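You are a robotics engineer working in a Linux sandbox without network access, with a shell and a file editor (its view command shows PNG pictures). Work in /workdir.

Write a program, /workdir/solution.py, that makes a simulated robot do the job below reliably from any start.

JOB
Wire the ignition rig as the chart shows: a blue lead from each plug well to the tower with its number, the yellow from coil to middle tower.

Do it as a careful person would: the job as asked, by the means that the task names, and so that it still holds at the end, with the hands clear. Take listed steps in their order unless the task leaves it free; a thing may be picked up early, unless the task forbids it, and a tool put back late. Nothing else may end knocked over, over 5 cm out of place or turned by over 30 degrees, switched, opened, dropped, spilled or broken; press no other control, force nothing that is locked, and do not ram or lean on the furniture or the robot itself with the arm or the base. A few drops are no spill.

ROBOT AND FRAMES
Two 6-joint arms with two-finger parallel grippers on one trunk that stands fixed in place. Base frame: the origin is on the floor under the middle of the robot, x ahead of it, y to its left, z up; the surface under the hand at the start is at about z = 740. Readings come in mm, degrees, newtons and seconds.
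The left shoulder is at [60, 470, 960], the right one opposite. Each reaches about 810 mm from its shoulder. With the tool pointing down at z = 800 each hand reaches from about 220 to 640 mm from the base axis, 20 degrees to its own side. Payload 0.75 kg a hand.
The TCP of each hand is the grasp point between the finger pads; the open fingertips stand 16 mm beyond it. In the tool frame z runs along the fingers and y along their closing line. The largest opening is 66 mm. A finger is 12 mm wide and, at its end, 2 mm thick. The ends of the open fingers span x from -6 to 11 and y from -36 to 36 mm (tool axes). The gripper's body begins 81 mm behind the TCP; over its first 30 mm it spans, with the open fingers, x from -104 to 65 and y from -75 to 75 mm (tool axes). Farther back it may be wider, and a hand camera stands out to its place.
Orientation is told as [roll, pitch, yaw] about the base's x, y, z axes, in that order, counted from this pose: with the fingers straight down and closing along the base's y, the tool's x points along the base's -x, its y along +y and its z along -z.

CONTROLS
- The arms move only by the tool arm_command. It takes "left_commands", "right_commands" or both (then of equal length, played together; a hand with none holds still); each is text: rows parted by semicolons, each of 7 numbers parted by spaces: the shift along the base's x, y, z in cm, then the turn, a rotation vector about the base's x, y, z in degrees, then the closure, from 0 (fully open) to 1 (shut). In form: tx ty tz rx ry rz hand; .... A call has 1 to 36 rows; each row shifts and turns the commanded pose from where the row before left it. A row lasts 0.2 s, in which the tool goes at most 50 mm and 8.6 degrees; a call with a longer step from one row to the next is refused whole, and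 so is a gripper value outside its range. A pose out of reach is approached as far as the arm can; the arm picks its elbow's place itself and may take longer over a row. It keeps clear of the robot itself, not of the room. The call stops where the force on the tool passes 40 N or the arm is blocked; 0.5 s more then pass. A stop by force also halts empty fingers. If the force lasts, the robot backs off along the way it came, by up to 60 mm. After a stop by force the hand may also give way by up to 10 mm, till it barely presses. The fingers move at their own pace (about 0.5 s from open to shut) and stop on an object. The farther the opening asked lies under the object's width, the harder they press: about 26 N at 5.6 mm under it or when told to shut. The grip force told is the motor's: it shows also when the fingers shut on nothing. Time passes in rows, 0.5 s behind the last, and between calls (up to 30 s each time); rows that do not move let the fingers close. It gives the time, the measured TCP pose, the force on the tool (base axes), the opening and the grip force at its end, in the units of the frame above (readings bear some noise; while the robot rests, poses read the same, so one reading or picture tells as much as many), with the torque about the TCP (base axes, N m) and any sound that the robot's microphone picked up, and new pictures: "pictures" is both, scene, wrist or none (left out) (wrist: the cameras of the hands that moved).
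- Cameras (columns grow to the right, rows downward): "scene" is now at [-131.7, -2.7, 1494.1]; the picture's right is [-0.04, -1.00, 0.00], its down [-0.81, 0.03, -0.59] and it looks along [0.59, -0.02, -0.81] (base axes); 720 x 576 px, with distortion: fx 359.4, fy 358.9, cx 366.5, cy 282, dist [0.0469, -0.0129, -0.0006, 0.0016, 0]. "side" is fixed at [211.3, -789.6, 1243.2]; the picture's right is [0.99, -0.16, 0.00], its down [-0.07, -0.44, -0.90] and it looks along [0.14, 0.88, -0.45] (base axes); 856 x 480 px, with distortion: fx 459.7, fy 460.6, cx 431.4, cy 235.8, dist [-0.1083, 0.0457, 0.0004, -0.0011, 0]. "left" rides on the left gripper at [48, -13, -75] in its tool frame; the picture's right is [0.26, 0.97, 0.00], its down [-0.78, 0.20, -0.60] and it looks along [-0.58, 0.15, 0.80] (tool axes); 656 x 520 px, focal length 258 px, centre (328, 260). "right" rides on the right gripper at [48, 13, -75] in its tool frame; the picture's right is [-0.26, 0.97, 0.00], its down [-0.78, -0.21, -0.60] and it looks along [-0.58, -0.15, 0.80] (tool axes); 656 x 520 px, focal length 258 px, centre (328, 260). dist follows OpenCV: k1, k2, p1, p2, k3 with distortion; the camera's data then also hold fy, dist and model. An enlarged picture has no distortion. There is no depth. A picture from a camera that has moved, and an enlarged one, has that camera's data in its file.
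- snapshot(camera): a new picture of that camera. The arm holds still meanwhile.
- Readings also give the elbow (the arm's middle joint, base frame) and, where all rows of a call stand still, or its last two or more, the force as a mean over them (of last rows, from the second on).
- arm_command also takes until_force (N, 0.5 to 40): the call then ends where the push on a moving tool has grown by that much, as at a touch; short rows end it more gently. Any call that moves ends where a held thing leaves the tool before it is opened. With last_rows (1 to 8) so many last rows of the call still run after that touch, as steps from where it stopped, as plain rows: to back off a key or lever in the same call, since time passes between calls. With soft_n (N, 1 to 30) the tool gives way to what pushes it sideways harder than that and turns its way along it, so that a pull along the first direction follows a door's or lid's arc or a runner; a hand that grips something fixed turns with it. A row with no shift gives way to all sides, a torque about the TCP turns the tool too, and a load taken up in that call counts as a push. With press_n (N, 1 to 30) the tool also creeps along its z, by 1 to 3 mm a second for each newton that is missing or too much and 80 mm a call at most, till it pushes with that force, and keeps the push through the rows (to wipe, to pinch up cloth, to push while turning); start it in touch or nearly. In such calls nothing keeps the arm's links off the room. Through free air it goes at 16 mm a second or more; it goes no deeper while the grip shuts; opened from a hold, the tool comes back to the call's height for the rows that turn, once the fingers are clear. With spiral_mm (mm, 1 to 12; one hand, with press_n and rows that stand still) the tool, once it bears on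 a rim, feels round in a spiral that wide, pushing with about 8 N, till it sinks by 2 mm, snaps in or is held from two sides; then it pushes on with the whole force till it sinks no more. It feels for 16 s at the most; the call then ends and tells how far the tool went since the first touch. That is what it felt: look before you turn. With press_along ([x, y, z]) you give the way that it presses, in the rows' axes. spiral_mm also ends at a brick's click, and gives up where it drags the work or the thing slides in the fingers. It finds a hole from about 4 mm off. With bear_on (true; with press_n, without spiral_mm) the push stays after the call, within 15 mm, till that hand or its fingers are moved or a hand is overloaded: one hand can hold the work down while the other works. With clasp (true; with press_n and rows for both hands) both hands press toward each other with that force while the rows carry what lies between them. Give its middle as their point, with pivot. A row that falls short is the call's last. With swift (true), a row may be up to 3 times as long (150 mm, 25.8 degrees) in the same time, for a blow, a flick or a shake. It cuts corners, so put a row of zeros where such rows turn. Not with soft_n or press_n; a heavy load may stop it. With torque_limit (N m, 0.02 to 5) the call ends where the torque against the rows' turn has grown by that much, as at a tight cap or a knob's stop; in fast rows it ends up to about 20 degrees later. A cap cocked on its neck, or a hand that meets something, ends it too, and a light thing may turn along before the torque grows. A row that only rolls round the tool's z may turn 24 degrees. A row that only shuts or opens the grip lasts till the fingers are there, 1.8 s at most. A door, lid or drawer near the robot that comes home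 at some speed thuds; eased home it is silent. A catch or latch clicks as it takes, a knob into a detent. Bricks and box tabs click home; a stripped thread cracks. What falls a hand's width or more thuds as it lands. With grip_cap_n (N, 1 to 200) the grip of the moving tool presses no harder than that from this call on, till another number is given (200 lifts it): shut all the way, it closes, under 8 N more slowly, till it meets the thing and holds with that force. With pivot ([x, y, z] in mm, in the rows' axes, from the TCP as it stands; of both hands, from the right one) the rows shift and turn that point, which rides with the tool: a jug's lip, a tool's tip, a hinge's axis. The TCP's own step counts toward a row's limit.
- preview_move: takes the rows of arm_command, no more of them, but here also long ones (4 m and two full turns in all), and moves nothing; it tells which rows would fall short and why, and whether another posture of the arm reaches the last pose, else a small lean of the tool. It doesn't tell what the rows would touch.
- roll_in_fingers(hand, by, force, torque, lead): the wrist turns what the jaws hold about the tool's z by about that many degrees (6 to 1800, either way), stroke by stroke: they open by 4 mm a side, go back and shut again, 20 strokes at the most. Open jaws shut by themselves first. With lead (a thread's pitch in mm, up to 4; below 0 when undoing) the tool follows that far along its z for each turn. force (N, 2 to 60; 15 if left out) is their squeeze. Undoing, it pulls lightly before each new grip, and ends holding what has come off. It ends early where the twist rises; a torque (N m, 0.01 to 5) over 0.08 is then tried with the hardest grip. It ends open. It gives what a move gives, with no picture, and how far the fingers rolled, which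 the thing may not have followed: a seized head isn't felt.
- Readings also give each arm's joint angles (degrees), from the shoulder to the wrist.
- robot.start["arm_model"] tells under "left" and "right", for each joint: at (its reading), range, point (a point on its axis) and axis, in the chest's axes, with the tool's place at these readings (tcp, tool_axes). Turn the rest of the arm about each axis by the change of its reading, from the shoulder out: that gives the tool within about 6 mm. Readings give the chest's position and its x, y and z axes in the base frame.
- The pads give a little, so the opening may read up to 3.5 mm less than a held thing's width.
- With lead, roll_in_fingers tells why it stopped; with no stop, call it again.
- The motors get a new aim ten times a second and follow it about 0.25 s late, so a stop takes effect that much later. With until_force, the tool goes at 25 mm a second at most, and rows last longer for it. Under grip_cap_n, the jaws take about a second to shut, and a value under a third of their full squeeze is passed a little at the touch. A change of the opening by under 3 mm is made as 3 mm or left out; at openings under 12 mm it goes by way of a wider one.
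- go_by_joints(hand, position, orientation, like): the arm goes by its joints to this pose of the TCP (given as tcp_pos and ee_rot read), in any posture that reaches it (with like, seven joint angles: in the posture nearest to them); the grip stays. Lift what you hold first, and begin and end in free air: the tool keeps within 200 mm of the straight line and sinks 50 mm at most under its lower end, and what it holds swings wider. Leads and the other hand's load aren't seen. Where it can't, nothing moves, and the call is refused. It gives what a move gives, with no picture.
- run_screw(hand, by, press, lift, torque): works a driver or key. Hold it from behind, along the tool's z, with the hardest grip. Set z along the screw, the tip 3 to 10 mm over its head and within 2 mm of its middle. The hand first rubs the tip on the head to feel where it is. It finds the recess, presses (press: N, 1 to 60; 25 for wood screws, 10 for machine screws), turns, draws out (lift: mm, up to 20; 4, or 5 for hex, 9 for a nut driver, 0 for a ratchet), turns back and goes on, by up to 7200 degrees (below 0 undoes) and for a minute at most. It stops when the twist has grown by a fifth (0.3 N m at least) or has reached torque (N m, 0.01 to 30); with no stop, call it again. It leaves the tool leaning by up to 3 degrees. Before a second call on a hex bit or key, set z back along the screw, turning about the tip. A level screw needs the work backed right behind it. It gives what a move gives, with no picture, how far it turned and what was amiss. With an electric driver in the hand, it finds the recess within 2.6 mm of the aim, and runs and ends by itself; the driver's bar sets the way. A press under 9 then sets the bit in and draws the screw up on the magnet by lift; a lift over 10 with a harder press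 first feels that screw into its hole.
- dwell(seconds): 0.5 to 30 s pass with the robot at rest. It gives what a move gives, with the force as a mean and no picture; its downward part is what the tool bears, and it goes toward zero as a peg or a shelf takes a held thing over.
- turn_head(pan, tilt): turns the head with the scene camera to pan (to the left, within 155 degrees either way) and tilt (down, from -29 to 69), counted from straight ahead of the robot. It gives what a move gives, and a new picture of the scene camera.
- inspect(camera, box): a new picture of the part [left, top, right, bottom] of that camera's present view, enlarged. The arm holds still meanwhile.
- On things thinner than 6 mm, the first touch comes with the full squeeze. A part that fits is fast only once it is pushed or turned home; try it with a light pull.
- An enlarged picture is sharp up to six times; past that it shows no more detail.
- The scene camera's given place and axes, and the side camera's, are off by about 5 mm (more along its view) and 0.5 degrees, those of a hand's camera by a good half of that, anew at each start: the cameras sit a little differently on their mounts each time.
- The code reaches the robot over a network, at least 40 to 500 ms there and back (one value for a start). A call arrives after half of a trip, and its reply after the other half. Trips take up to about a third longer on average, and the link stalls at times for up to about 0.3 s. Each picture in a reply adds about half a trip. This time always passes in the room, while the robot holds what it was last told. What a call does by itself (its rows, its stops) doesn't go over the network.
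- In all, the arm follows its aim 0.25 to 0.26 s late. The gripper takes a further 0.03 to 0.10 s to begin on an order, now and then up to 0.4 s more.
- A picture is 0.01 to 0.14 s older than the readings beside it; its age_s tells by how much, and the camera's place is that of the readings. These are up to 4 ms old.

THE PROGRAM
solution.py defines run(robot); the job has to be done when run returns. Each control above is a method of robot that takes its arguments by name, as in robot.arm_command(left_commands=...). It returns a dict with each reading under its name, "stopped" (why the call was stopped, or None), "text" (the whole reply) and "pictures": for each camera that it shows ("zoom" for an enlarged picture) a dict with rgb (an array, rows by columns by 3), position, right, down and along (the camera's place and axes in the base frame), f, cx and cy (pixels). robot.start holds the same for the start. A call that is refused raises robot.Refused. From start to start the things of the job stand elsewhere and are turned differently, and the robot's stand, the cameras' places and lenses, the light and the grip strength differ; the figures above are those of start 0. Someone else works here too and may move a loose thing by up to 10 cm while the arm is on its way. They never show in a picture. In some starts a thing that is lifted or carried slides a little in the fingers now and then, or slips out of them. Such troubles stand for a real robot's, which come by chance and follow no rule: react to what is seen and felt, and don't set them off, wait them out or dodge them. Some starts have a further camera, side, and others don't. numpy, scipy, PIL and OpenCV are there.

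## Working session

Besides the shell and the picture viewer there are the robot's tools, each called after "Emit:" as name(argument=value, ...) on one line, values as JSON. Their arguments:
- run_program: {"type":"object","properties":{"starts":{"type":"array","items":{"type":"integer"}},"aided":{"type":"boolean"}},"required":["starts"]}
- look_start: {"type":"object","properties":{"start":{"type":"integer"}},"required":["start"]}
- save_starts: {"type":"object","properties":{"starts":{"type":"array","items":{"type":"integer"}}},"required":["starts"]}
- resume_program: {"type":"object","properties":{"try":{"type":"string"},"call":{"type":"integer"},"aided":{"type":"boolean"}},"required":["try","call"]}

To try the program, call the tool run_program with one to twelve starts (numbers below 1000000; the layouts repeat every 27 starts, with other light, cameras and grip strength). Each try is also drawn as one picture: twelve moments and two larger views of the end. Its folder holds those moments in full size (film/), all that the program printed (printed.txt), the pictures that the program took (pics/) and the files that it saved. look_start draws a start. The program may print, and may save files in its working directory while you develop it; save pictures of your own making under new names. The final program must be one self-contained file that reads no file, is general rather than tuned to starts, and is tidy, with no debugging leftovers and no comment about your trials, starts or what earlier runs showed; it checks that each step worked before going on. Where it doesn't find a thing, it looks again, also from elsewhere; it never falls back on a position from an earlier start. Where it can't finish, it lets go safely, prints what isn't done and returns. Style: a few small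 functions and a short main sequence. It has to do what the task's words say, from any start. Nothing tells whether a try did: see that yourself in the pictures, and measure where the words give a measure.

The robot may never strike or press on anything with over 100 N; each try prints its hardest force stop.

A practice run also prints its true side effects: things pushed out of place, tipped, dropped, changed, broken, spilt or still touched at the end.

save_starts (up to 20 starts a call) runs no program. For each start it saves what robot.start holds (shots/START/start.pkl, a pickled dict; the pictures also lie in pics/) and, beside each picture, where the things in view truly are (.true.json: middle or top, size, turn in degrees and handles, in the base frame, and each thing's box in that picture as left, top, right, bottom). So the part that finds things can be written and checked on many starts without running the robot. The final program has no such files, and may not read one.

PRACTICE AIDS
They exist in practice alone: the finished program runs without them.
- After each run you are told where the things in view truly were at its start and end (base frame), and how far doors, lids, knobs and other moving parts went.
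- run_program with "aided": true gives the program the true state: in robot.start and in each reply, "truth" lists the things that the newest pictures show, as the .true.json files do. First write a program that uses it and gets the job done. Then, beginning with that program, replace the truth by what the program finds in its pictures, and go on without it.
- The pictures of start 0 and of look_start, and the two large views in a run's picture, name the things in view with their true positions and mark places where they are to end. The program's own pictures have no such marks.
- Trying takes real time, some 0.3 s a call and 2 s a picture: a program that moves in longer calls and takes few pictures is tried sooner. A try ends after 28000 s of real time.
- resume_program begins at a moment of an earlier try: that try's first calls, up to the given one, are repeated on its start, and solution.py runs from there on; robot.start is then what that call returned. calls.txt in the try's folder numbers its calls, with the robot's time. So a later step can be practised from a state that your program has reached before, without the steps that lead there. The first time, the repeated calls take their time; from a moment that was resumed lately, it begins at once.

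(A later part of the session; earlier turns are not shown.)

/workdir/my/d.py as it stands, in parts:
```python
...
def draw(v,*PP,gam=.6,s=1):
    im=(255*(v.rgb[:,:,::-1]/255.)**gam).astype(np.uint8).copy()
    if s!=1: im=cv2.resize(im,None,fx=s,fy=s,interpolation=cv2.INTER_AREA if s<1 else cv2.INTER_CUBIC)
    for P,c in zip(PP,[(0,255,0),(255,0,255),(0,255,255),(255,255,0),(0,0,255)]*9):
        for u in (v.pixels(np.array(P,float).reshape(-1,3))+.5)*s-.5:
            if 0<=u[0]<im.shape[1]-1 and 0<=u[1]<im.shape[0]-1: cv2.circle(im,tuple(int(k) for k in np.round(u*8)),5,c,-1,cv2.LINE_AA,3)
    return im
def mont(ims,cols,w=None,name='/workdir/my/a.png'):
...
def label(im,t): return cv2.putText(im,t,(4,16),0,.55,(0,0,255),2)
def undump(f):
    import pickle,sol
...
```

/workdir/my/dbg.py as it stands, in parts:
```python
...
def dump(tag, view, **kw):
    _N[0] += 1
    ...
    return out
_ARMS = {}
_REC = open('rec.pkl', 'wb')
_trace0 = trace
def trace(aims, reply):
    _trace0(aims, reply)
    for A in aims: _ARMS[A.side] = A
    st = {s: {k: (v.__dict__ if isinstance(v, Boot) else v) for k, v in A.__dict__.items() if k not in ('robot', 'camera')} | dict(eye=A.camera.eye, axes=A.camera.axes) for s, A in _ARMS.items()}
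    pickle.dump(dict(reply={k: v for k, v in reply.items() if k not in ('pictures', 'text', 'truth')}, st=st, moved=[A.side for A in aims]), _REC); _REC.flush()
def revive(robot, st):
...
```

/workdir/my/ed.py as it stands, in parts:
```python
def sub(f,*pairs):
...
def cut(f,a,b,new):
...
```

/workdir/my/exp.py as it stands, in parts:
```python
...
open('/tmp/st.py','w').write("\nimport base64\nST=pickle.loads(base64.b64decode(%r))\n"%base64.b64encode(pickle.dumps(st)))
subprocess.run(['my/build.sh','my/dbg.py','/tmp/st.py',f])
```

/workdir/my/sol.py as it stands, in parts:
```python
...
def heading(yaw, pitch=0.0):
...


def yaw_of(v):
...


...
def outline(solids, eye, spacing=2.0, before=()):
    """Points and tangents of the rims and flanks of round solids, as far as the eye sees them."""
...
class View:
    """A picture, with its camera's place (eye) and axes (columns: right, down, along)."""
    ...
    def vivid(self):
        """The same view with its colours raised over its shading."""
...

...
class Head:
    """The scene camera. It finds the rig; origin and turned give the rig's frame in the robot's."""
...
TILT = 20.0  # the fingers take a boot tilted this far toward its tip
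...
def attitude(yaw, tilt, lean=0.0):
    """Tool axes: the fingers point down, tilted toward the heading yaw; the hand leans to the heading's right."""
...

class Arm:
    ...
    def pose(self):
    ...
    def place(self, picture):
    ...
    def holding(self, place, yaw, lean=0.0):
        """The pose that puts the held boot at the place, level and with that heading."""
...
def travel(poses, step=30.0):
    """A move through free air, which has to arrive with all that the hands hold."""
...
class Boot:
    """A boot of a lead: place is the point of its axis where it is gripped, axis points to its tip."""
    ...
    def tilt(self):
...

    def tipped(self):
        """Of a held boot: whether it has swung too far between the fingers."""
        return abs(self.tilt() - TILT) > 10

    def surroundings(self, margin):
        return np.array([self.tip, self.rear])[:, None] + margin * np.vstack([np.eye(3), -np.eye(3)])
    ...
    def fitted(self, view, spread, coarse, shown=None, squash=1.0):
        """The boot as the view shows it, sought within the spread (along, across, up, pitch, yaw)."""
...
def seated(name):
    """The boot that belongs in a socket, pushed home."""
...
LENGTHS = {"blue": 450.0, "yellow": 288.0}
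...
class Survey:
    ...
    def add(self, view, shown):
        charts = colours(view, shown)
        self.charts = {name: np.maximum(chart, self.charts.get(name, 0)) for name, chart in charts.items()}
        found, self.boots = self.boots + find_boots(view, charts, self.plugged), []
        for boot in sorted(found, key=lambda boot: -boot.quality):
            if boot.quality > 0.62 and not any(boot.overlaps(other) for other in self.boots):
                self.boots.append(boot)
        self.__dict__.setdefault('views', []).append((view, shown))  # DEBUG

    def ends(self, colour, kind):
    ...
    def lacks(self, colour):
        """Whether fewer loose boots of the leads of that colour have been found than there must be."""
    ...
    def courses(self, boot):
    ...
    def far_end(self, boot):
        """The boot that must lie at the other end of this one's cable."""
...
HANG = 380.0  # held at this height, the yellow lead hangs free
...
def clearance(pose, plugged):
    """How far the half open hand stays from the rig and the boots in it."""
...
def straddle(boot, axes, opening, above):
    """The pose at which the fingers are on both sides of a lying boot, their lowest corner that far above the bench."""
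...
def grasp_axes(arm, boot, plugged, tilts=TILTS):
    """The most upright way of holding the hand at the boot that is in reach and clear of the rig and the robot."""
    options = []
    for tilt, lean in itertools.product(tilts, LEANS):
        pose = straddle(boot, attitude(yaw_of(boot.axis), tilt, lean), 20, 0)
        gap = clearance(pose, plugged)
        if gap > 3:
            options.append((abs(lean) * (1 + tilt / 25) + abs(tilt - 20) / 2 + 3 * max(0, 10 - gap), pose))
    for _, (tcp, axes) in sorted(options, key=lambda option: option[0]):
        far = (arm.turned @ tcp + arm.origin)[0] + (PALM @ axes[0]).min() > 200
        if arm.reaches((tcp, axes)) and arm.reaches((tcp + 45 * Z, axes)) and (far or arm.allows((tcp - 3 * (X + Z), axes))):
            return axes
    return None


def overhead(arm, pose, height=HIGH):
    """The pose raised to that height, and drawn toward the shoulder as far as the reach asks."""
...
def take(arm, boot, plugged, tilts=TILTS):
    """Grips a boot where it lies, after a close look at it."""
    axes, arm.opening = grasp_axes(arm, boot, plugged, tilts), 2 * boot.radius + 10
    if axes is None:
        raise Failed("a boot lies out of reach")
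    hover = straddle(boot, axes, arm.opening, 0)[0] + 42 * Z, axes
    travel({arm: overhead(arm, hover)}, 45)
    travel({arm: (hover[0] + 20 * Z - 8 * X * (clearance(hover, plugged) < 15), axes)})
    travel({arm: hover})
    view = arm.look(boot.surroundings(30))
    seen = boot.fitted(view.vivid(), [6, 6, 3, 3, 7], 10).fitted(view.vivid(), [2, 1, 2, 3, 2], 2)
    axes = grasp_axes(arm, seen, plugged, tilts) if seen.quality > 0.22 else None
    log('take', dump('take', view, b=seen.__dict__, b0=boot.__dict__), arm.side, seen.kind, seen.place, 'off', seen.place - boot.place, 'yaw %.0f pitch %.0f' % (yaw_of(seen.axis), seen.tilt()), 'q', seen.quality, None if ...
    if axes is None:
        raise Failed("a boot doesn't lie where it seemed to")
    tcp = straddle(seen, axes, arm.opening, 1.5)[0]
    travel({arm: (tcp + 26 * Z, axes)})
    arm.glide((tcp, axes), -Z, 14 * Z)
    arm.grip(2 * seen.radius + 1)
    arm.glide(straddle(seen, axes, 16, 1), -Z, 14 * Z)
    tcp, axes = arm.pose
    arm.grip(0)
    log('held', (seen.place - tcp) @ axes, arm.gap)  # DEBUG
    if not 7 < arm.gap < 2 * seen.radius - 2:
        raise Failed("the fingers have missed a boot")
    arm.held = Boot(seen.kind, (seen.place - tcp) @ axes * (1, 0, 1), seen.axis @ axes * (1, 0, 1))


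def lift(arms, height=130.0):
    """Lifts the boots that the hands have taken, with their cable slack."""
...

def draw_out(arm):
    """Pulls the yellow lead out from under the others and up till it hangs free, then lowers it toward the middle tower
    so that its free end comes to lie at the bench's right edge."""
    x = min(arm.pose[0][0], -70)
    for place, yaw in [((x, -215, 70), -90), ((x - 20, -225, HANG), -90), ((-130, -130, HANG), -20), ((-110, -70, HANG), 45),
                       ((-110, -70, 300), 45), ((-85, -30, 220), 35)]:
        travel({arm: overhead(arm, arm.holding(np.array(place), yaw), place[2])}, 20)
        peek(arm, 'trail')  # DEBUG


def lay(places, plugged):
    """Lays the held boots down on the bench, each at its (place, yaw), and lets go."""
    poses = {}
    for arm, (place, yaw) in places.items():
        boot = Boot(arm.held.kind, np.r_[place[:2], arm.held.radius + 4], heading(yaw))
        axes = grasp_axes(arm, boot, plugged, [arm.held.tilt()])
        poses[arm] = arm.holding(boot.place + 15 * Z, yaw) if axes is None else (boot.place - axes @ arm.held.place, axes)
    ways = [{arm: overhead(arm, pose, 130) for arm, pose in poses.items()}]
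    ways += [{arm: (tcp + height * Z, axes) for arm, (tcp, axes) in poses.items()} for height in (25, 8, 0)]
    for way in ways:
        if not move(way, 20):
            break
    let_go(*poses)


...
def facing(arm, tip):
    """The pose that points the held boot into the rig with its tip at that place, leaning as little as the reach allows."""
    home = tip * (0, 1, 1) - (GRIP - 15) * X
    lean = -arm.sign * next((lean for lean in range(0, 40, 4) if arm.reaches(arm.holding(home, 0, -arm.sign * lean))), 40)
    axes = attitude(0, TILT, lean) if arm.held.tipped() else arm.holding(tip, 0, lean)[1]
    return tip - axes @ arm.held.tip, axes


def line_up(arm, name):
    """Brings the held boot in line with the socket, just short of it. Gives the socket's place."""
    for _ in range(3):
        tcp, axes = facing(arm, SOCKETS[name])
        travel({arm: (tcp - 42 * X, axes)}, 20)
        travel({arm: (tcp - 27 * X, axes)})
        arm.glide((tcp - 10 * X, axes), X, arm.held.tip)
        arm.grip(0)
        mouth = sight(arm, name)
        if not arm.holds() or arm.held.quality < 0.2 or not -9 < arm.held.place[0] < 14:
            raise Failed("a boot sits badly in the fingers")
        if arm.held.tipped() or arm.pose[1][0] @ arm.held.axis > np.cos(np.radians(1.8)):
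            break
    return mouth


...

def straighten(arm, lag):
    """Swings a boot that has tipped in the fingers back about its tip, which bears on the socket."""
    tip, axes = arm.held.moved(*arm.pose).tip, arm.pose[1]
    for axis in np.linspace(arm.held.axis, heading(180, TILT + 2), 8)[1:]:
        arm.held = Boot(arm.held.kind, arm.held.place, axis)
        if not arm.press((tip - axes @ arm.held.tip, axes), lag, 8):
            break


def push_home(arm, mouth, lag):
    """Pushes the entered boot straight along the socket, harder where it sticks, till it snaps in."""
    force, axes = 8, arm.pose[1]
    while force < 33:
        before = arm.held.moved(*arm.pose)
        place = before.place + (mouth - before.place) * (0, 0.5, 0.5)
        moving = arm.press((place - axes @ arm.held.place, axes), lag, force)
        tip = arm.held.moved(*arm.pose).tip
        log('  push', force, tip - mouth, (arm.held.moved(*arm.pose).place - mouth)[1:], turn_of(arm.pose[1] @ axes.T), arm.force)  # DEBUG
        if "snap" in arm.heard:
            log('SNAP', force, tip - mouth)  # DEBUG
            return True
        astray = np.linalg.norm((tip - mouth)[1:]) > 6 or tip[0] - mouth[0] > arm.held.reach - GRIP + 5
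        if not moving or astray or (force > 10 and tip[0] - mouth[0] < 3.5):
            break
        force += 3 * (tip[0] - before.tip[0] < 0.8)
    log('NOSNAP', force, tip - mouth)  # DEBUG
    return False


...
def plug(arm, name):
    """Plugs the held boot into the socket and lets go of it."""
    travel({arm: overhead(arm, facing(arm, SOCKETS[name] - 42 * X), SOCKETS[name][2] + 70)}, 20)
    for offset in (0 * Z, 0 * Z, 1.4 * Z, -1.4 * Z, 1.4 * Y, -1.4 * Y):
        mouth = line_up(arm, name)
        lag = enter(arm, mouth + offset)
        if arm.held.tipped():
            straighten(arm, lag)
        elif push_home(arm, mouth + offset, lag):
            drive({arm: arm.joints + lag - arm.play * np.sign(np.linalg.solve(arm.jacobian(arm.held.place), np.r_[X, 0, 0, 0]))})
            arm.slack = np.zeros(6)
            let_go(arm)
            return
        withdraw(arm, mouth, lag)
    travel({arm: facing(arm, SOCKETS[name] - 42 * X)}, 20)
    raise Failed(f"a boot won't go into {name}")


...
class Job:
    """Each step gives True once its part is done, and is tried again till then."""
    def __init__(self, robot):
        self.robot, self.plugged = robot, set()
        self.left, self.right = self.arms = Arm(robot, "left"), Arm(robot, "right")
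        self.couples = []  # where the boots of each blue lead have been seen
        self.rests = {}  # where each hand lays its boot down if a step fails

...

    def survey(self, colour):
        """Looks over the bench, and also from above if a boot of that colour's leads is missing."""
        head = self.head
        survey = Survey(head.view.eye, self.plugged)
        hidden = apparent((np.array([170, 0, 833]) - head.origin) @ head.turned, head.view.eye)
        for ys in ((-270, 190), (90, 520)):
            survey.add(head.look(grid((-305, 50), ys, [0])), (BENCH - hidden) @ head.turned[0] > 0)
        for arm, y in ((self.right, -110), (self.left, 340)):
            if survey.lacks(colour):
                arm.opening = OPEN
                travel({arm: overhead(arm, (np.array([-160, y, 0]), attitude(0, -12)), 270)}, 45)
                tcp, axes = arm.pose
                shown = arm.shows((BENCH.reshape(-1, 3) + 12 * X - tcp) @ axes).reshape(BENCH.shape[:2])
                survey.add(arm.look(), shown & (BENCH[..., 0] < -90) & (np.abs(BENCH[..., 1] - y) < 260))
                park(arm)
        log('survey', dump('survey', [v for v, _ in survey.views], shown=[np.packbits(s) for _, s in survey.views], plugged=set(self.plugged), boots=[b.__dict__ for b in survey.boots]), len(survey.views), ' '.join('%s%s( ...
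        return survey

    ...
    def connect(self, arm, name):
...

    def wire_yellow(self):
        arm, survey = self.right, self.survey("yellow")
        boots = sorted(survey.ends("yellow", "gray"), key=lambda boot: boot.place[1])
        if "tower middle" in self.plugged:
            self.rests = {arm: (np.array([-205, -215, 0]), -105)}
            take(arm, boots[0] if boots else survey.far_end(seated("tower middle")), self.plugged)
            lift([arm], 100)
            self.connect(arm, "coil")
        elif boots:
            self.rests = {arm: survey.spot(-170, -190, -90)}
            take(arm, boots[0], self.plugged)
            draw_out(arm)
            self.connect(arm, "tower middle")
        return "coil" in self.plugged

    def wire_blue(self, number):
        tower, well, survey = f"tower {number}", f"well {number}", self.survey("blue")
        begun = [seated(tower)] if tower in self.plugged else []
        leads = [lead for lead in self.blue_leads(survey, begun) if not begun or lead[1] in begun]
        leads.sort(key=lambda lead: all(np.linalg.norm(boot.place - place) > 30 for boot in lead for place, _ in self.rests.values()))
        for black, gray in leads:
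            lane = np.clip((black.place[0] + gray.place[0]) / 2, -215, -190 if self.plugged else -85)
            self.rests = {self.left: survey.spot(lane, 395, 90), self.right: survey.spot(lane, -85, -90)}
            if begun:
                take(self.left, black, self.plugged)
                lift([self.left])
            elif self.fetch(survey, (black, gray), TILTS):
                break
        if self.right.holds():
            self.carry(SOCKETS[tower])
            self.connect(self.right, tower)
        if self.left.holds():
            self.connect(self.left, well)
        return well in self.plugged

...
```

View /workdir/my/a.png

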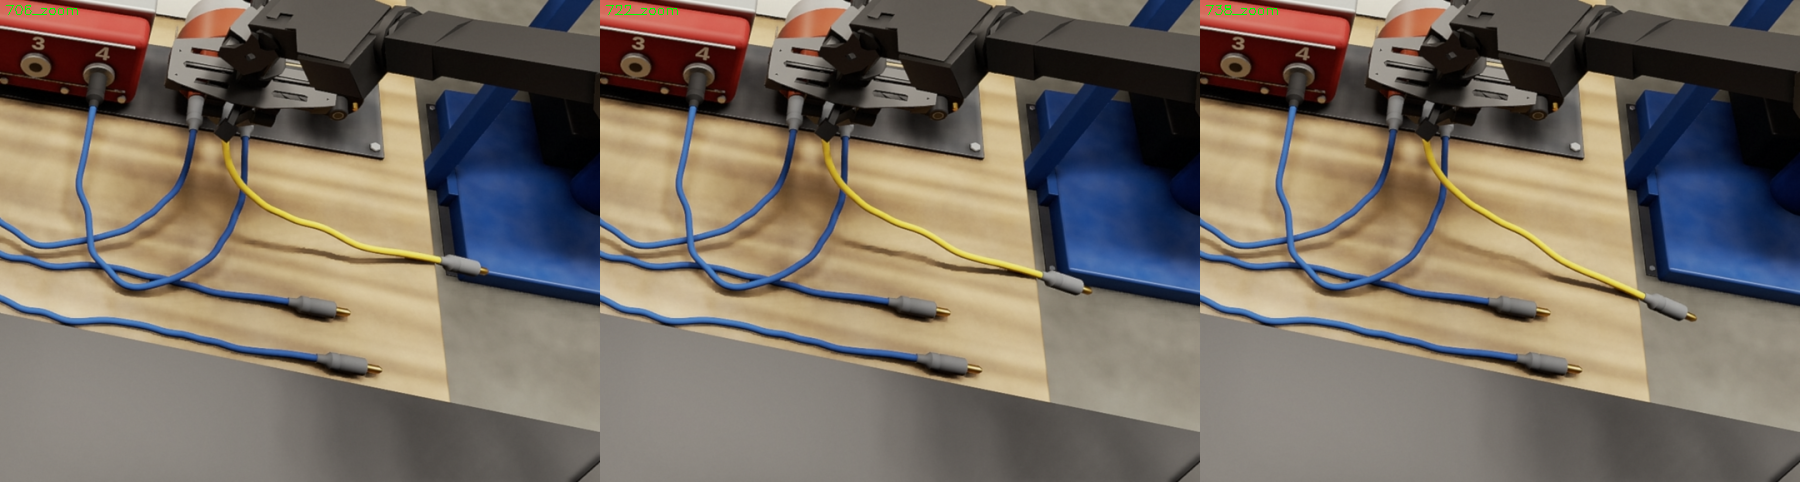

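```bash
cd /workdir
cat > my/t19.py <<'E'
# take dumps: guess (magenta) and fit (green)
import sys;sys.path.insert(0,'/workdir/my')
from d import *;from sol import *
ims=[]
for f in sys.argv[2:]:
    d=undump(f);v=d['v'];B=[Boot(b['kind'],b['place'],b['axis']) for b in (d['b'],d.get('b0',d['b']))]
    ims.append(label(draw(v,*[outline([b.solid],v.eye,3)[0] for b in B]),f[5:]+' %.2f'%d['b']['quality']))
c=int(sys.argv[1]);mont(ims,c,min(656,1900//c))
E
python3 my/t19.py 3 runs/019_start3/0{12,16,20}_take.pkl; grep -h 'view\|offsets\|mount' runs/019_start{3,8,11}/log.txt | sed 's/  */ /g'; grep -h '^take' runs/019*/log.txt | sed 's/  */ /g' | awk '{for(i=1;i<=NF;i++) if($i=="q") printf "%s ", $(i+1)}'
```

```text
mount [ 2.6 -0.1 -1.1] 0.34 play 1.17
view 0.17 275 [ 4.4 -4.2 0. ] [-1.9 1.3 -0.3]
offsets [-0.1 0.2 -0.1 1.8 -1.2 -0.5 -3.4 0.6 0.7 0. -0. 0.1 0.1 -0. -0. -0. ] cost 0.9
view 0.14 211 [ 1.2 -2.8 2. ] [ 0.8 -0.1 0.9]
offsets [ 0.1 -0.2 -0.3 2.5 0.6 -0.3 -6.7 4.7 1.6 0. 0. 0.4 -0.3 -0.4 -0.2 -0.1 0.1] cost 6.3
view 0.17 287 [ 0.2 -1.7 0.7] [-0.4 -0.2 0.2]
offsets [ 0. -0.2 -0.6 2.6 0.9 -0.5 -6.4 4.9 2.7 0. 0. 0.2 -0.3 -0.3 -0.2 -0.1 0. 0.1] cost 7.2
view 0.12 176 [-0.4 -0.2 0. ] [-0.2 -0.6 -0.2]
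offsets [ 0. -0.4 -0.4 2.7 0.9 -0.6 -6.8 5.6 3. 0. 0. 0.2 -0.3 -0.3 -0.1 -0.1 0. 0.1 -0. ] cost 7.6
view 0.11 153 [-2.3 1.7 -0. ] [-0.1 -0.7 -0.5]
offsets [-0.2 -0.4 -0. 2.6 0.3 -0.9 -6.8 6.6 1.1 -0. 0. -0.1 -0.3 -0.3 -0.2 -0.2 0.2 0.1 -0.2 0. ] cost 12.3
mount [-0.9 0.1 -2.5] 0.35 play 0.96
view 0.27 464 [ 1.2 -11.3 4.3] [ 0.4 1.5 -2.9]
offsets [-0.4 -0.5 0.3 1.2 1.3 1.6 -1.9 8.3 -1.5 -0. -0. -0.1 0. -0. 0. 0.1] cost 2.2
view 0.26 449 [ 1.1 -1.4 0.4] [0.2 0.9 0. ]
offsets [-0.7 0. 0.1 1.6 0.5 1.1 -0.8 10.9 -4.5 0. -0. 0.1 0. -0.2 -0.1 0. 0. ] cost 4.1
view 0.22 405 [-1.2 -0.8 1.3] [-0.2 -0.1 -0.1]
offsets [-0.8 -0.2 0.7 1.8 -0. 0.7 -1.2 9.9 -6. 0. 0. 0.3 -0. -0.3 -0.2 0. 0. -0. ] cost 5.6
view 0.22 374 [0.2 0. 0. ] [ 0. -0.1 -0.2]
offsets [-0.7 -0.6 0.9 1.8 0. 0.9 -2.4 9.7 -3.9 0. 0. 0.1 -0.1 -0.4 -0.3 0. 0. -0.1 0.1] cost 7.6
view 0.15 269 [ 0.7 -1. -0.1] [-0.5 0.3 -0.1]
offsets [-0.9 -0.5 0.5 1.8 0.3 0.5 -0.3 10.4 -1.8 -0.1 -0. 0.3 -0.1 -0.3 -0.2 -0.1 0. -0.1 -0.1 0.2] cost 11.9
mount [0.7 2.6 1.5] 0.39 play 1.18
view 0.16 254 [ 2.9 -6.4 -2.4] [ 0.5 -1.9 -0.8]
offsets [ 0.1 0.3 -0.3 -1.9 -0.7 0.1 -0.4 4.9 0.9 -0. 0. -0.1 -0. 0. 0. 0. ] cost 0.9
view 0.14 213 [0.7 0.3 0.8] [-0.1 -0.2 0.2]
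offsets [ 0.3 -0. -0. -1.9 -0.2 0.5 -1.9 6.4 1.6 0. 0. 0.1 -0. -0.2 -0.1 -0.1 0.2] cost 1.7
view 0.17 251 [ 0.1 -1. 1.1] [0.2 0.1 0.2]
offsets [ 0.3 0. -0.1 -1.7 -0.1 0.6 -3.1 6.6 0.1 -0. 0. 0.2 0.2 -0.1 -0. -0.2 0.1 0.1] cost 3.5
view 0.12 180 [ 0.7 -1.7 -1.3] [0.1 0.1 0.3]
offsets [ 0.4 0.2 -0.4 -1.7 0.1 0.8 -2.9 6.1 0.7 -0. 0. 0.3 0.1 -0.1 -0. -0.1 0.2 0.1 -0.1] cost 7.4
view 0.11 150 [-0.2 -0.5 0.8] [0.3 0.2 0.5]
offsets [ 0.2 0.4 -0.7 -1.7 0.2 0.6 -2.1 5.3 0.4 -0.1 0. 0.1 0.2 -0.2 -0.1 -0.2 0.1 0.1 -0.4 0.5] cost 16.3
mount [-0. 1.8 3.3] 0.32 play 1.03
view 0.32 532 [ 3.8 -0.8 1.4] [-0.2 -1.1 1.5]
offsets [-0. -0.1 -0.1 -0.9 -0.6 -0.8 -1.3 0.2 -0.2 -0. -0. -0. -0. 0. -0. -0.1] cost 0.2
view 0.27 472 [-1. 0.2 -0. ] [ 0.2 -0. -0.1]
offsets [ 0. 0.1 -0.3 -1.2 -0.8 -0.6 0.2 0.9 -0.3 -0. -0. -0.1 0.1 -0.1 -0.1 -0.1 0.1] cost 0.7
view 0.21 369 [-1.4 -0.8 -0.1] [-0.3 0.3 -0. ]
offsets [ 0.3 0.7 -0.1 -1.9 -1.3 0.7 0.3 1.6 -4.6 0. -0. -0.3 0.3 -0. -0. -0.2 0.1 0.2] cost 5.6
view 0.22 360 [ 0.8 0.6 -0.1] [ 0.3 -0. 0.2]
offsets [ 0.3 -0.1 0.1 -1.7 -1. 0.5 -1.5 0.5 0.5 0. -0. -0.4 0.2 -0.1 -0.1 -0.1 0.2 0.2 -0.2] cost 10.2
view 0.16 274 [-1. -1. -0.3] [-0.2 0. -0.3]
offsets [ 0.1 -0. -0.2 -1.7 -0.9 -0. 1.2 1. 1.6 0.1 -0. -0.1 0.2 -0. -0. -0.3 0.1 0.2 -0.6 0.5] cost 17.4
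mount [-0.4 1. 1.6] 0.37 play 1.40
view 0.15 240 [ 2.9 2.1 -0.8] [1.2 0. 0.3]
offsets [-0.1 0.2 -0. -0.8 0.9 0.3 -1.6 0.6 -0.1 -0. -0. 0. -0. 0. 0. 0. ] cost 0.2
view 0.13 202 [ 1.6 2.6 -0.8] [ 0.2 -0.1 -0.3]
offsets [-0.1 -0.1 0.2 0. 1.4 -0.1 -5.5 1.4 -0.8 -0. 0. 0.2 -0.2 -0.3 -0.2 0. -0. ] cost 3.4
view 0.18 268 [2. 1.1 0.7] [-0.2 0. -0.2]
offsets [-0.1 -0.4 0.3 0.6 1.7 -0.5 -7.8 1.6 -0.2 -0. 0. 0.3 0. -0.2 -0.1 0. -0.1 0. ] cost 5.9
view 0.12 180 [ 1.1 1.7 -0.4] [-0.2 -0.1 -0.4]
offsets [-0.5 -0.3 0.2 0.7 1.7 -1.3 -7.9 1.9 -0.7 -0. 0. -0. 0.1 -0.4 -0.3 -0. 0. -0. -0.1] cost 8.9
view 0.11 150 [ 0.1 0.2 -1.4] [-0.4 -0.5 -0.5]
offsets [-0.4 -0.5 0.1 0.7 1.9 -1.2 -8. 1.7 0.6 0. 0. 0.1 0. -0.3 -0.2 0.1 0. 0. 0.1 -0.3] cost 10.8
mount [-1.8 -2.2 -1.1] 0.42 play 1.19
view 0.29 481 [ 3.2 -1.4 -0.7] [-1.4 -1.4 1.4]
offsets [ 0. 0.1 -0.1 -2. 0. -0.6 -0.3 -1.1 0.2 0. 0. 0. -0. -0. -0. -0. ] cost 0.4
view 0.25 445 [ 1.1 -0.8 1.2] [-0.4 0.3 -0. ]
offsets [ 0.1 0. -0. -1.4 0.6 -0.7 -3.2 -2. -0.9 0. 0. -0.1 -0.3 0.2 0.1 -0.1 0. ] cost 1.8
view 0.21 378 [-1.1 0.5 1.9] [ 0. -0.1 -0.2]
offsets [-0.1 -0. 0.4 -1.4 0.1 -0.9 -3.3 -2.8 -3.3 0. 0. 0.1 -0.2 0.1 0. -0.1 -0. 0.1] cost 3.4
view 0.20 337 [-0.6 -0.3 -0.8] [ 0.1 -0.6 0.1]
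offsets [-0.1 -0. 0.4 -1.4 0.1 -0.9 -3. -2.6 -3. 0. 0. 0.1 -0.2 0.1 0. -0.2 -0. 0.1 0. ] cost 3.6
view 0.17 304 [ 1. 1.8 -1. ] [-0. -0.8 0.1]
offsets [ 0.3 -0.1 0.3 -1.2 0.4 -0.3 -6. -1.9 -3.1 0.1 0.1 -0.4 -0.2 0.1 -0.1 0. -0.1 0. 0.4 -0.5] cost 13.7
0.32 0.43 0.42 0.43 0.42 0.39 0.42 0.15 0.15 0.24 0.44 0.42 0.43 0.41 0.44 0.40 0.43 0.39 0.35 0.39 0.38 0.40 0.44 0.41 0.40 
```

View /workdir/my/a.png

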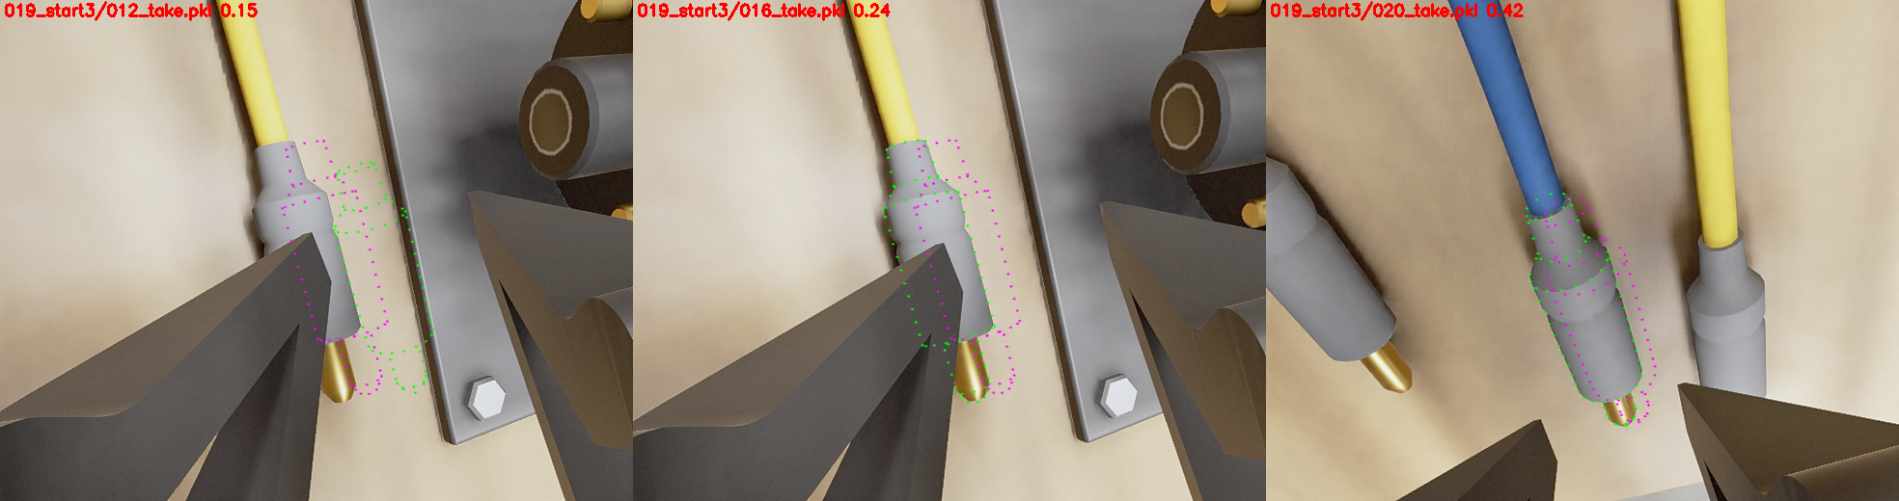

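```bash
cd /workdir && python3 - <<'E'
import sys;sys.path.insert(0,'my')
from ed import *
cut('60_handle.py','def draw_out(','def lay(','''def draw_out(arm):
    """Pulls the yellow lead out from under the others and up till it hangs free, turns it round, and lowers it before
    the middle tower so that its free end comes to lie at the bench's right edge."""
    x = min(arm.pose[0][0], -70)
    for *place, yaw in [(x, -215, 70, -90), (x - 20, -225, HANG, -90), (-130, -120, HANG, 0), (-100, 10, 340, 90),
                        (-90, 40, 260, 90), (-85, 80, 180, 90), (-80, 70, 120, 90), (-77, 20, 110, 45)]:
        travel({arm: overhead(arm, arm.holding(np.array(place), yaw), place[2])}, 20)


''')
cut('60_handle.py','def straighten(','def push_home(','')
sub('60_handle.py','''        if arm.held.tipped():
            straighten(arm, lag)
        elif push_home''','''        if push_home''',
'''    axes = attitude(0, TILT, lean) if arm.held.tipped() else arm.holding(tip, 0, lean)[1]
''','''    axes = arm.holding(tip, 0, lean)[1]
''',
'''arm.held.quality < 0.2 or not -9 < arm.held.place[0] < 14:''','''arm.held.quality < 0.2 or not (-9 < arm.held.place[0] < 14 and 7 < arm.held.tilt() < 38):''',
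'''if arm.held.tipped() or arm.pose[1][0]''','''if arm.pose[1][0]''',
'''attitude(yaw_of(boot.axis), tilt, lean), 20, 0)''','''attitude(yaw_of(boot.axis), tilt + boot.tilt(), lean), 20, 0)''',
'''    hover = straddle(boot, axes, arm.opening, 0)[0] + 42 * Z, axes
''','''    hover = straddle(boot, axes, arm.opening, 0)[0] + 42 * np.cross(boot.axis, axes[:, 1]), axes
''',
'''    travel({arm: (hover[0] + 20 * Z - 8 * X * (clearance(hover, plugged) < 15), axes)})''','''    travel({arm: (hover[0] + 20 * Z, axes)})''',
'''    seen = boot.fitted(view.vivid(), [6, 6, 3, 3, 7], 10).fitted(view.vivid(), [2, 1, 2, 3, 2], 2)
''','''    raw = view  # DEBUG
    view = view.vivid()
    seen = max((boot.fitted(view, wide * np.array([3, 3, 2, 3, 4]), 5 * wide).fitted(view, [2, 1, 2, 4, 2], 2) for wide in (1, 2, 2.5)),
               key=lambda boot: boot.quality)
''',"dump('take', view,","dump('take', raw,",
'''np.r_[place[:2], arm.held.radius + 4]''','''place + (arm.held.radius + 4) * Z''')
sub('40_boot.py','''
    def tipped(self):
        """Of a held boot: whether it has swung too far between the fingers."""
        return abs(self.tilt() - TILT) > 10
''','')
cut('70_job.py','    def wire_yellow','    def wire_blue','''    def wire_yellow(self):
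        arm = self.right
        if "tower middle" not in self.plugged:
            boots = self.survey("yellow").ends("yellow", "gray")
            self.rests = {arm: (np.array([-140, 165, 45]), 90)}
            if boots:
                take(arm, min(boots, key=lambda boot: boot.place[1]), self.plugged)
                draw_out(arm)
                self.connect(arm, "tower middle")
        else:
            boot = self.survey().far_end(seated("tower middle"))
            self.rests = {arm: (np.array([-125, -262, 0]), -95)}
            take(arm, boot, self.plugged)
            lift([arm], 100)
            self.connect(arm, "coil")
        return "coil" in self.plugged

''')
sub('70_job.py','def survey(self, colour):','def survey(self, colour=None):',
'''        self.rests = {}  # where each''','''        _JOB.append(self)  # DEBUG
        self.rests = {}  # where each''')
sub('50_survey.py','''        self.__dict__.setdefault''','''        for boot in self.ends("yellow", "gray") if self.lacks("blue") else ():
            costs = {}
            for boot.colour in LENGTHS:
                costs[boot.colour] = self.courses(boot)[1].min() / LENGTHS[boot.colour]
            boot.colour = min(costs, key=costs.get)
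        self.__dict__.setdefault''')
sub('my/dbg.py',"_ARMS = {}\n","_ARMS = {}\n_JOB = []\n","""    pickle.dump(dict(reply=""","""    if _JOB and hasattr(_JOB[-1], 'head'):
        J = _JOB[-1]; st['job'] = dict(plugged=set(J.plugged), couples=J.couples[-8:], rests={a.side: r for a, r in J.rests.items()}, head=(J.head.origin, J.head.turned, J.head.view.eye, J.head.view.axes, J.head.view.f, J.head.view.centre, J.head.view.rgb.shape))
    pickle.dump(dict(reply=""")
open('my/dbg.py','a').write('''def revive_job(robot, st):
    J = Job.__new__(Job); J.robot = robot; J.left, J.right = J.arms = tuple(revive(robot, st)); j = st['job']; _JOB.append(J)
    J.plugged, J.couples, J.rests = j['plugged'], j['couples'], {a: j['rests'][a.side] for a in J.arms if a.side in j['rests']}
    H = J.head = Head.__new__(Head); H.robot = robot; H.origin, H.turned, eye, axes, f, c, shape = j['head']
    H.view = View(dict(rgb=np.zeros(shape), f=f, cx=c[0] + .5, cy=c[1] + .5, right=X, down=Y, along=Z), eye, axes)
    return J
''')
E
my/build.sh my/dbg.py; python3 -m py_compile solution.py; python3 - <<'E'
import sys;sys.path.insert(0,'/workdir/my')
from sol import *
a=attitude(-90,20,30);print(np.cross(heading(-90),a[:,1]),a[:,2])
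E
```

```text
[-5.00000000e-01 -3.06161700e-17  8.66025404e-01] [ 0.46984631 -0.34202014 -0.81379768]
```

Emit:
run_program(starts=[5,6,1,13])

```text
start 5: the program ran to its end; ended at 792 s after 647 calls; force stops 0; side effects: none; picture: runs/022_start5/film.png
truly, at the start (base frame, mm): ignition lead middle [227.0, -3.0, 745.0]; plug boot middle [227.0, 252.0, 749.0], turned -176.0 degrees; tower boot middle [227.0, -253.0, 748.0], turned -1.0 degrees; ignition lead middle [290.0, 11.0, 745.0]; plug boot middle [297.0, 266.0, 749.0], turned -178.0 degrees; tower boot middle [283.0, -238.0, 748.0], turned -2.0 degrees; ignition lead middle [336.0, -20.0, 745.0]; plug boot middle [336.0, 235.0, 749.0], turned -175.0 degrees; tower boot middle [336.0, -270.0, 748.0], turned 178.0 degrees; ignition lead middle [427.0, 35.0, 745.0]; plug boot middle [463.0, 284.0, 749.0], turned -178.0 degrees; tower boot middle [351.0, -202.0, 748.0], turned -18.0 degrees; coil lead middle [440.0, 35.0, 751.0]; tower boot middle [374.0, 190.0, 749.0], turned 26.0 degrees; tower boot middle [481.0, -129.0, 748.0], turned -168.0 degrees; flange nut middle [385.0, 380.0, 746.0], turned -90.0 degrees
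truly, at the end (base frame, mm): ignition lead middle [357.0, -35.0, 807.0]; plug boot middle [486.0, 80.0, 802.0], turned -90.0 degrees; tower boot middle [479.0, -151.0, 844.0], turned -93.0 degrees; ignition lead middle [378.0, 59.0, 801.0]; plug boot middle [486.0, 220.0, 802.0], turned -83.0 degrees; tower boot middle [480.0, -98.0, 844.0], turned -105.0 degrees; ignition lead middle [352.0, -69.0, 775.0]; plug boot middle [486.0, 10.0, 802.0], turned -80.0 degrees; tower boot middle [480.0, -151.0, 792.0], turned -159.0 degrees; ignition lead middle [361.0, 27.0, 776.0]; plug boot middle [486.0, 150.0, 802.0], turned 92.0 degrees; tower boot middle [480.0, -99.0, 792.0], turned 92.0 degrees; coil lead middle [388.0, -186.0, 808.0]; tower boot middle [479.0, -245.0, 802.0], turned -90.0 degrees; tower boot middle [479.0, -125.0, 818.0], turned -90.0 degrees; flange nut middle [385.0, 430.0, 746.0], turned -90.0 degrees
All five leads are plugged in.

start 6: the program ran to its end; ended at 843 s after 643 calls; force stops 0; side effects: none; picture: runs/022_start6/film.png
truly, at the start (base frame, mm): ignition lead middle [251.0, -33.0, 745.0]; plug boot middle [250.0, 222.0, 749.0], turned -176.0 degrees; tower boot middle [251.0, -283.0, 748.0], turned -1.0 degrees; ignition lead middle [298.0, 6.0, 745.0]; plug boot middle [297.0, 261.0, 749.0], turned -176.0 degrees; tower boot middle [299.0, -244.0, 748.0], turned 0.0 degrees; ignition lead middle [342.0, -36.0, 745.0]; plug boot middle [342.0, 219.0, 749.0], turned -176.0 degrees; tower boot middle [343.0, -285.0, 748.0], turned -1.0 degrees; ignition lead middle [412.0, 0.0, 747.0]; plug boot middle [474.0, 247.0, 749.0], turned 162.0 degrees; tower boot middle [384.0, -247.0, 748.0],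 turned -2.0 degrees; coil lead middle [408.0, 70.0, 745.0]; tower boot middle [363.0, 232.0, 748.0], turned 12.0 degrees; tower boot middle [476.0, -85.0, 748.0], turned -153.0 degrees
truly, at the end (base frame, mm): ignition lead middle [358.0, -35.0, 811.0]; plug boot middle [486.0, 80.0, 802.0], turned -113.0 degrees; tower boot middle [480.0, -151.0, 844.0], turned -106.0 degrees; ignition lead middle [378.0, 60.0, 804.0]; plug boot middle [486.0, 220.0, 802.0], turned 91.0 degrees; tower boot middle [480.0, -98.0, 844.0], turned 93.0 degrees; ignition lead middle [352.0, -69.0, 777.0]; plug boot middle [486.0, 10.0, 802.0], turned -59.0 degrees; tower boot middle [480.0, -151.0, 792.0], turned -102.0 degrees; ignition lead middle [361.0, 25.0, 779.0]; plug boot middle [486.0, 150.0, 802.0], turned -92.0 degrees; tower boot middle [480.0, -99.0, 791.0], turned -86.0 degrees; coil lead middle [390.0, -185.0, 802.0]; tower boot middle [479.0, -245.0, 802.0], turned 92.0 degrees; tower boot middle [480.0, -125.0, 818.0], turned -101.0 degrees; flange nut middle [385.0, 430.0, 746.0], turned -90.0 degrees
Trying again: a boot sits badly in the fingers.
Trying again: a boot sits badly in the fingers.
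All five leads are plugged in.

start 1: the program ran to its end; ended at 895 s after 651 calls; force stops 0; side effects: none; picture: runs/022_start1/film.png
truly, at the start (base frame, mm): ignition lead middle [283.0, -52.0, 745.0]; plug boot middle [273.0, 203.0, 749.0], turned -174.0 degrees; tower boot middle [293.0, -301.0, 748.0], turned 2.0 degrees; ignition lead middle [349.0, 64.0, 745.0]; plug boot middle [369.0, 317.0, 749.0], turned -11.0 degrees; tower boot middle [364.0, -184.0, 748.0], turned 13.0 degrees; ignition lead middle [415.0, -103.0, 749.0]; plug boot middle [526.0, 122.0, 759.0], turned -82.0 degrees; tower boot middle [372.0, -345.0, 748.0], turned 180.0 degrees; ignition lead middle [510.0, -91.0, 745.0]; plug boot middle [508.0, 164.0, 749.0], turned 4.0 degrees; tower boot middle [479.0, -337.0, 748.0], turned 168.0 degrees; coil lead middle [594.0, -108.0, 768.0]; tower boot middle [466.0, -3.0, 749.0], turned -137.0 degrees; tower boot middle [727.0, -185.0, 830.0], turned 67.0 degrees; flange nut middle [435.0, 330.0, 746.0], turned -90.0 degrees
truly, at the end (base frame, mm): ignition lead middle [408.0, -85.0, 808.0]; plug boot middle [536.0, 30.0, 802.0], turned -95.0 degrees; tower boot middle [530.0, -201.0, 844.0], turned -97.0 degrees; ignition lead middle [428.0, 9.0, 801.0]; plug boot middle [535.0, 170.0, 802.0], turned -84.0 degrees; tower boot middle [530.0, -148.0, 844.0], turned -120.0 degrees; ignition lead middle [403.0, -120.0, 779.0]; plug boot middle [536.0, -40.0, 802.0], turned 89.0 degrees; tower boot middle [530.0, -201.0, 792.0], turned 91.0 degrees; ignition lead middle [412.0, -23.0, 776.0]; plug boot middle [536.0, 100.0, 802.0], turned 89.0 degrees; tower boot middle [530.0, -149.0, 792.0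], turned 93.0 degrees; coil lead middle [440.0, -237.0, 800.0]; tower boot middle [530.0, -295.0, 802.0], turned -89.0 degrees; tower boot middle [529.0, -175.0, 818.0], turned -91.0 degrees; large tappet middle [310.0, 435.0, 754.0], turned -90.0 degrees
Trying again: a boot doesn't lie where it seemed to.
All five leads are plugged in.

start 13: the program ran to its end; ended at 332 s after 206 calls; force stops 0; side effects: none; picture: runs/022_start13/film.png
truly, at the start (base frame, mm): ignition lead middle [223.0, 80.0, 745.0]; plug boot middle [222.0, 335.0, 749.0], turned -176.0 degrees; tower boot middle [224.0, -170.0, 748.0], turned 0.0 degrees; ignition lead middle [282.0, 16.0, 745.0]; plug boot middle [280.0, 271.0, 749.0], turned -176.0 degrees; tower boot middle [284.0, -233.0, 748.0], turned 0.0 degrees; ignition lead middle [460.0, 84.0, 745.0]; plug boot middle [460.0, 339.0, 749.0], turned -176.0 degrees; tower boot middle [460.0, -165.0, 748.0], turned -1.0 degrees; ignition lead middle [389.0, -2.0, 745.0]; plug boot middle [371.0, 252.0, 749.0], turned -172.0 degrees; tower boot middle [408.0, -251.0, 748.0], turned 4.0 degrees; coil lead middle [431.0, 21.0, 745.0]; tower boot middle [443.0, 190.0, 748.0], turned -4.0 degrees; tower boot middle [419.0, -148.0, 748.0], turned 176.0 degrees; flange nut middle [385.0, 430.0, 746.0], turned -90.0 degrees
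truly, at the end (base frame, mm): ignition lead middle [223.0, 80.0, 745.0]; plug boot middle [222.0, 335.0, 749.0], turned -176.0 degrees; tower boot middle [224.0, -170.0, 748.0], turned 0.0 degrees; ignition lead middle [282.0, 16.0, 745.0]; plug boot middle [280.0, 271.0, 749.0], turned -176.0 degrees; tower boot middle [284.0, -233.0, 748.0], turned 0.0 degrees; ignition lead middle [446.0, 152.0, 752.0]; plug boot middle [389.0, 245.0, 759.0], turned 134.0 degrees; tower boot middle [423.0, -85.0, 749.0], turned -20.0 degrees; ignition lead middle [389.0, -3.0, 745.0]; plug boot middle [369.0, 252.0, 749.0], turned 4.0 degrees; tower boot middle [407.0, -252.0, 749.0], turned -176.0 degrees; coil lead middle [443.0, -71.0, 745.0]; tower boot middle [443.0, 99.0, 749.0], turned 0.0 degrees; tower boot middle [443.0, -240.0, 749.0], turned 180.0 degrees; flange nut middle [385.0, 430.0, 746.0], turned -90.0 degrees
Trying again: a hand was stopped on its way.
Trying again: a boot doesn't lie where it seemed to.
Trying again: a boot doesn't lie where it seemed to.
Trying again: a boot doesn't lie where it seemed to.
Trying again: a boot doesn't lie where it seemed to.
Trying again: a boot doesn't lie where it seemed to.
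Trying again: a boot doesn't lie where it seemed to.
Trying again: a boot doesn't lie where it seemed to.
Not plugged: well 1, well 2, well 3, well 4, tower 1, tower 2, tower 3, tower 4, tower middle, coil
```

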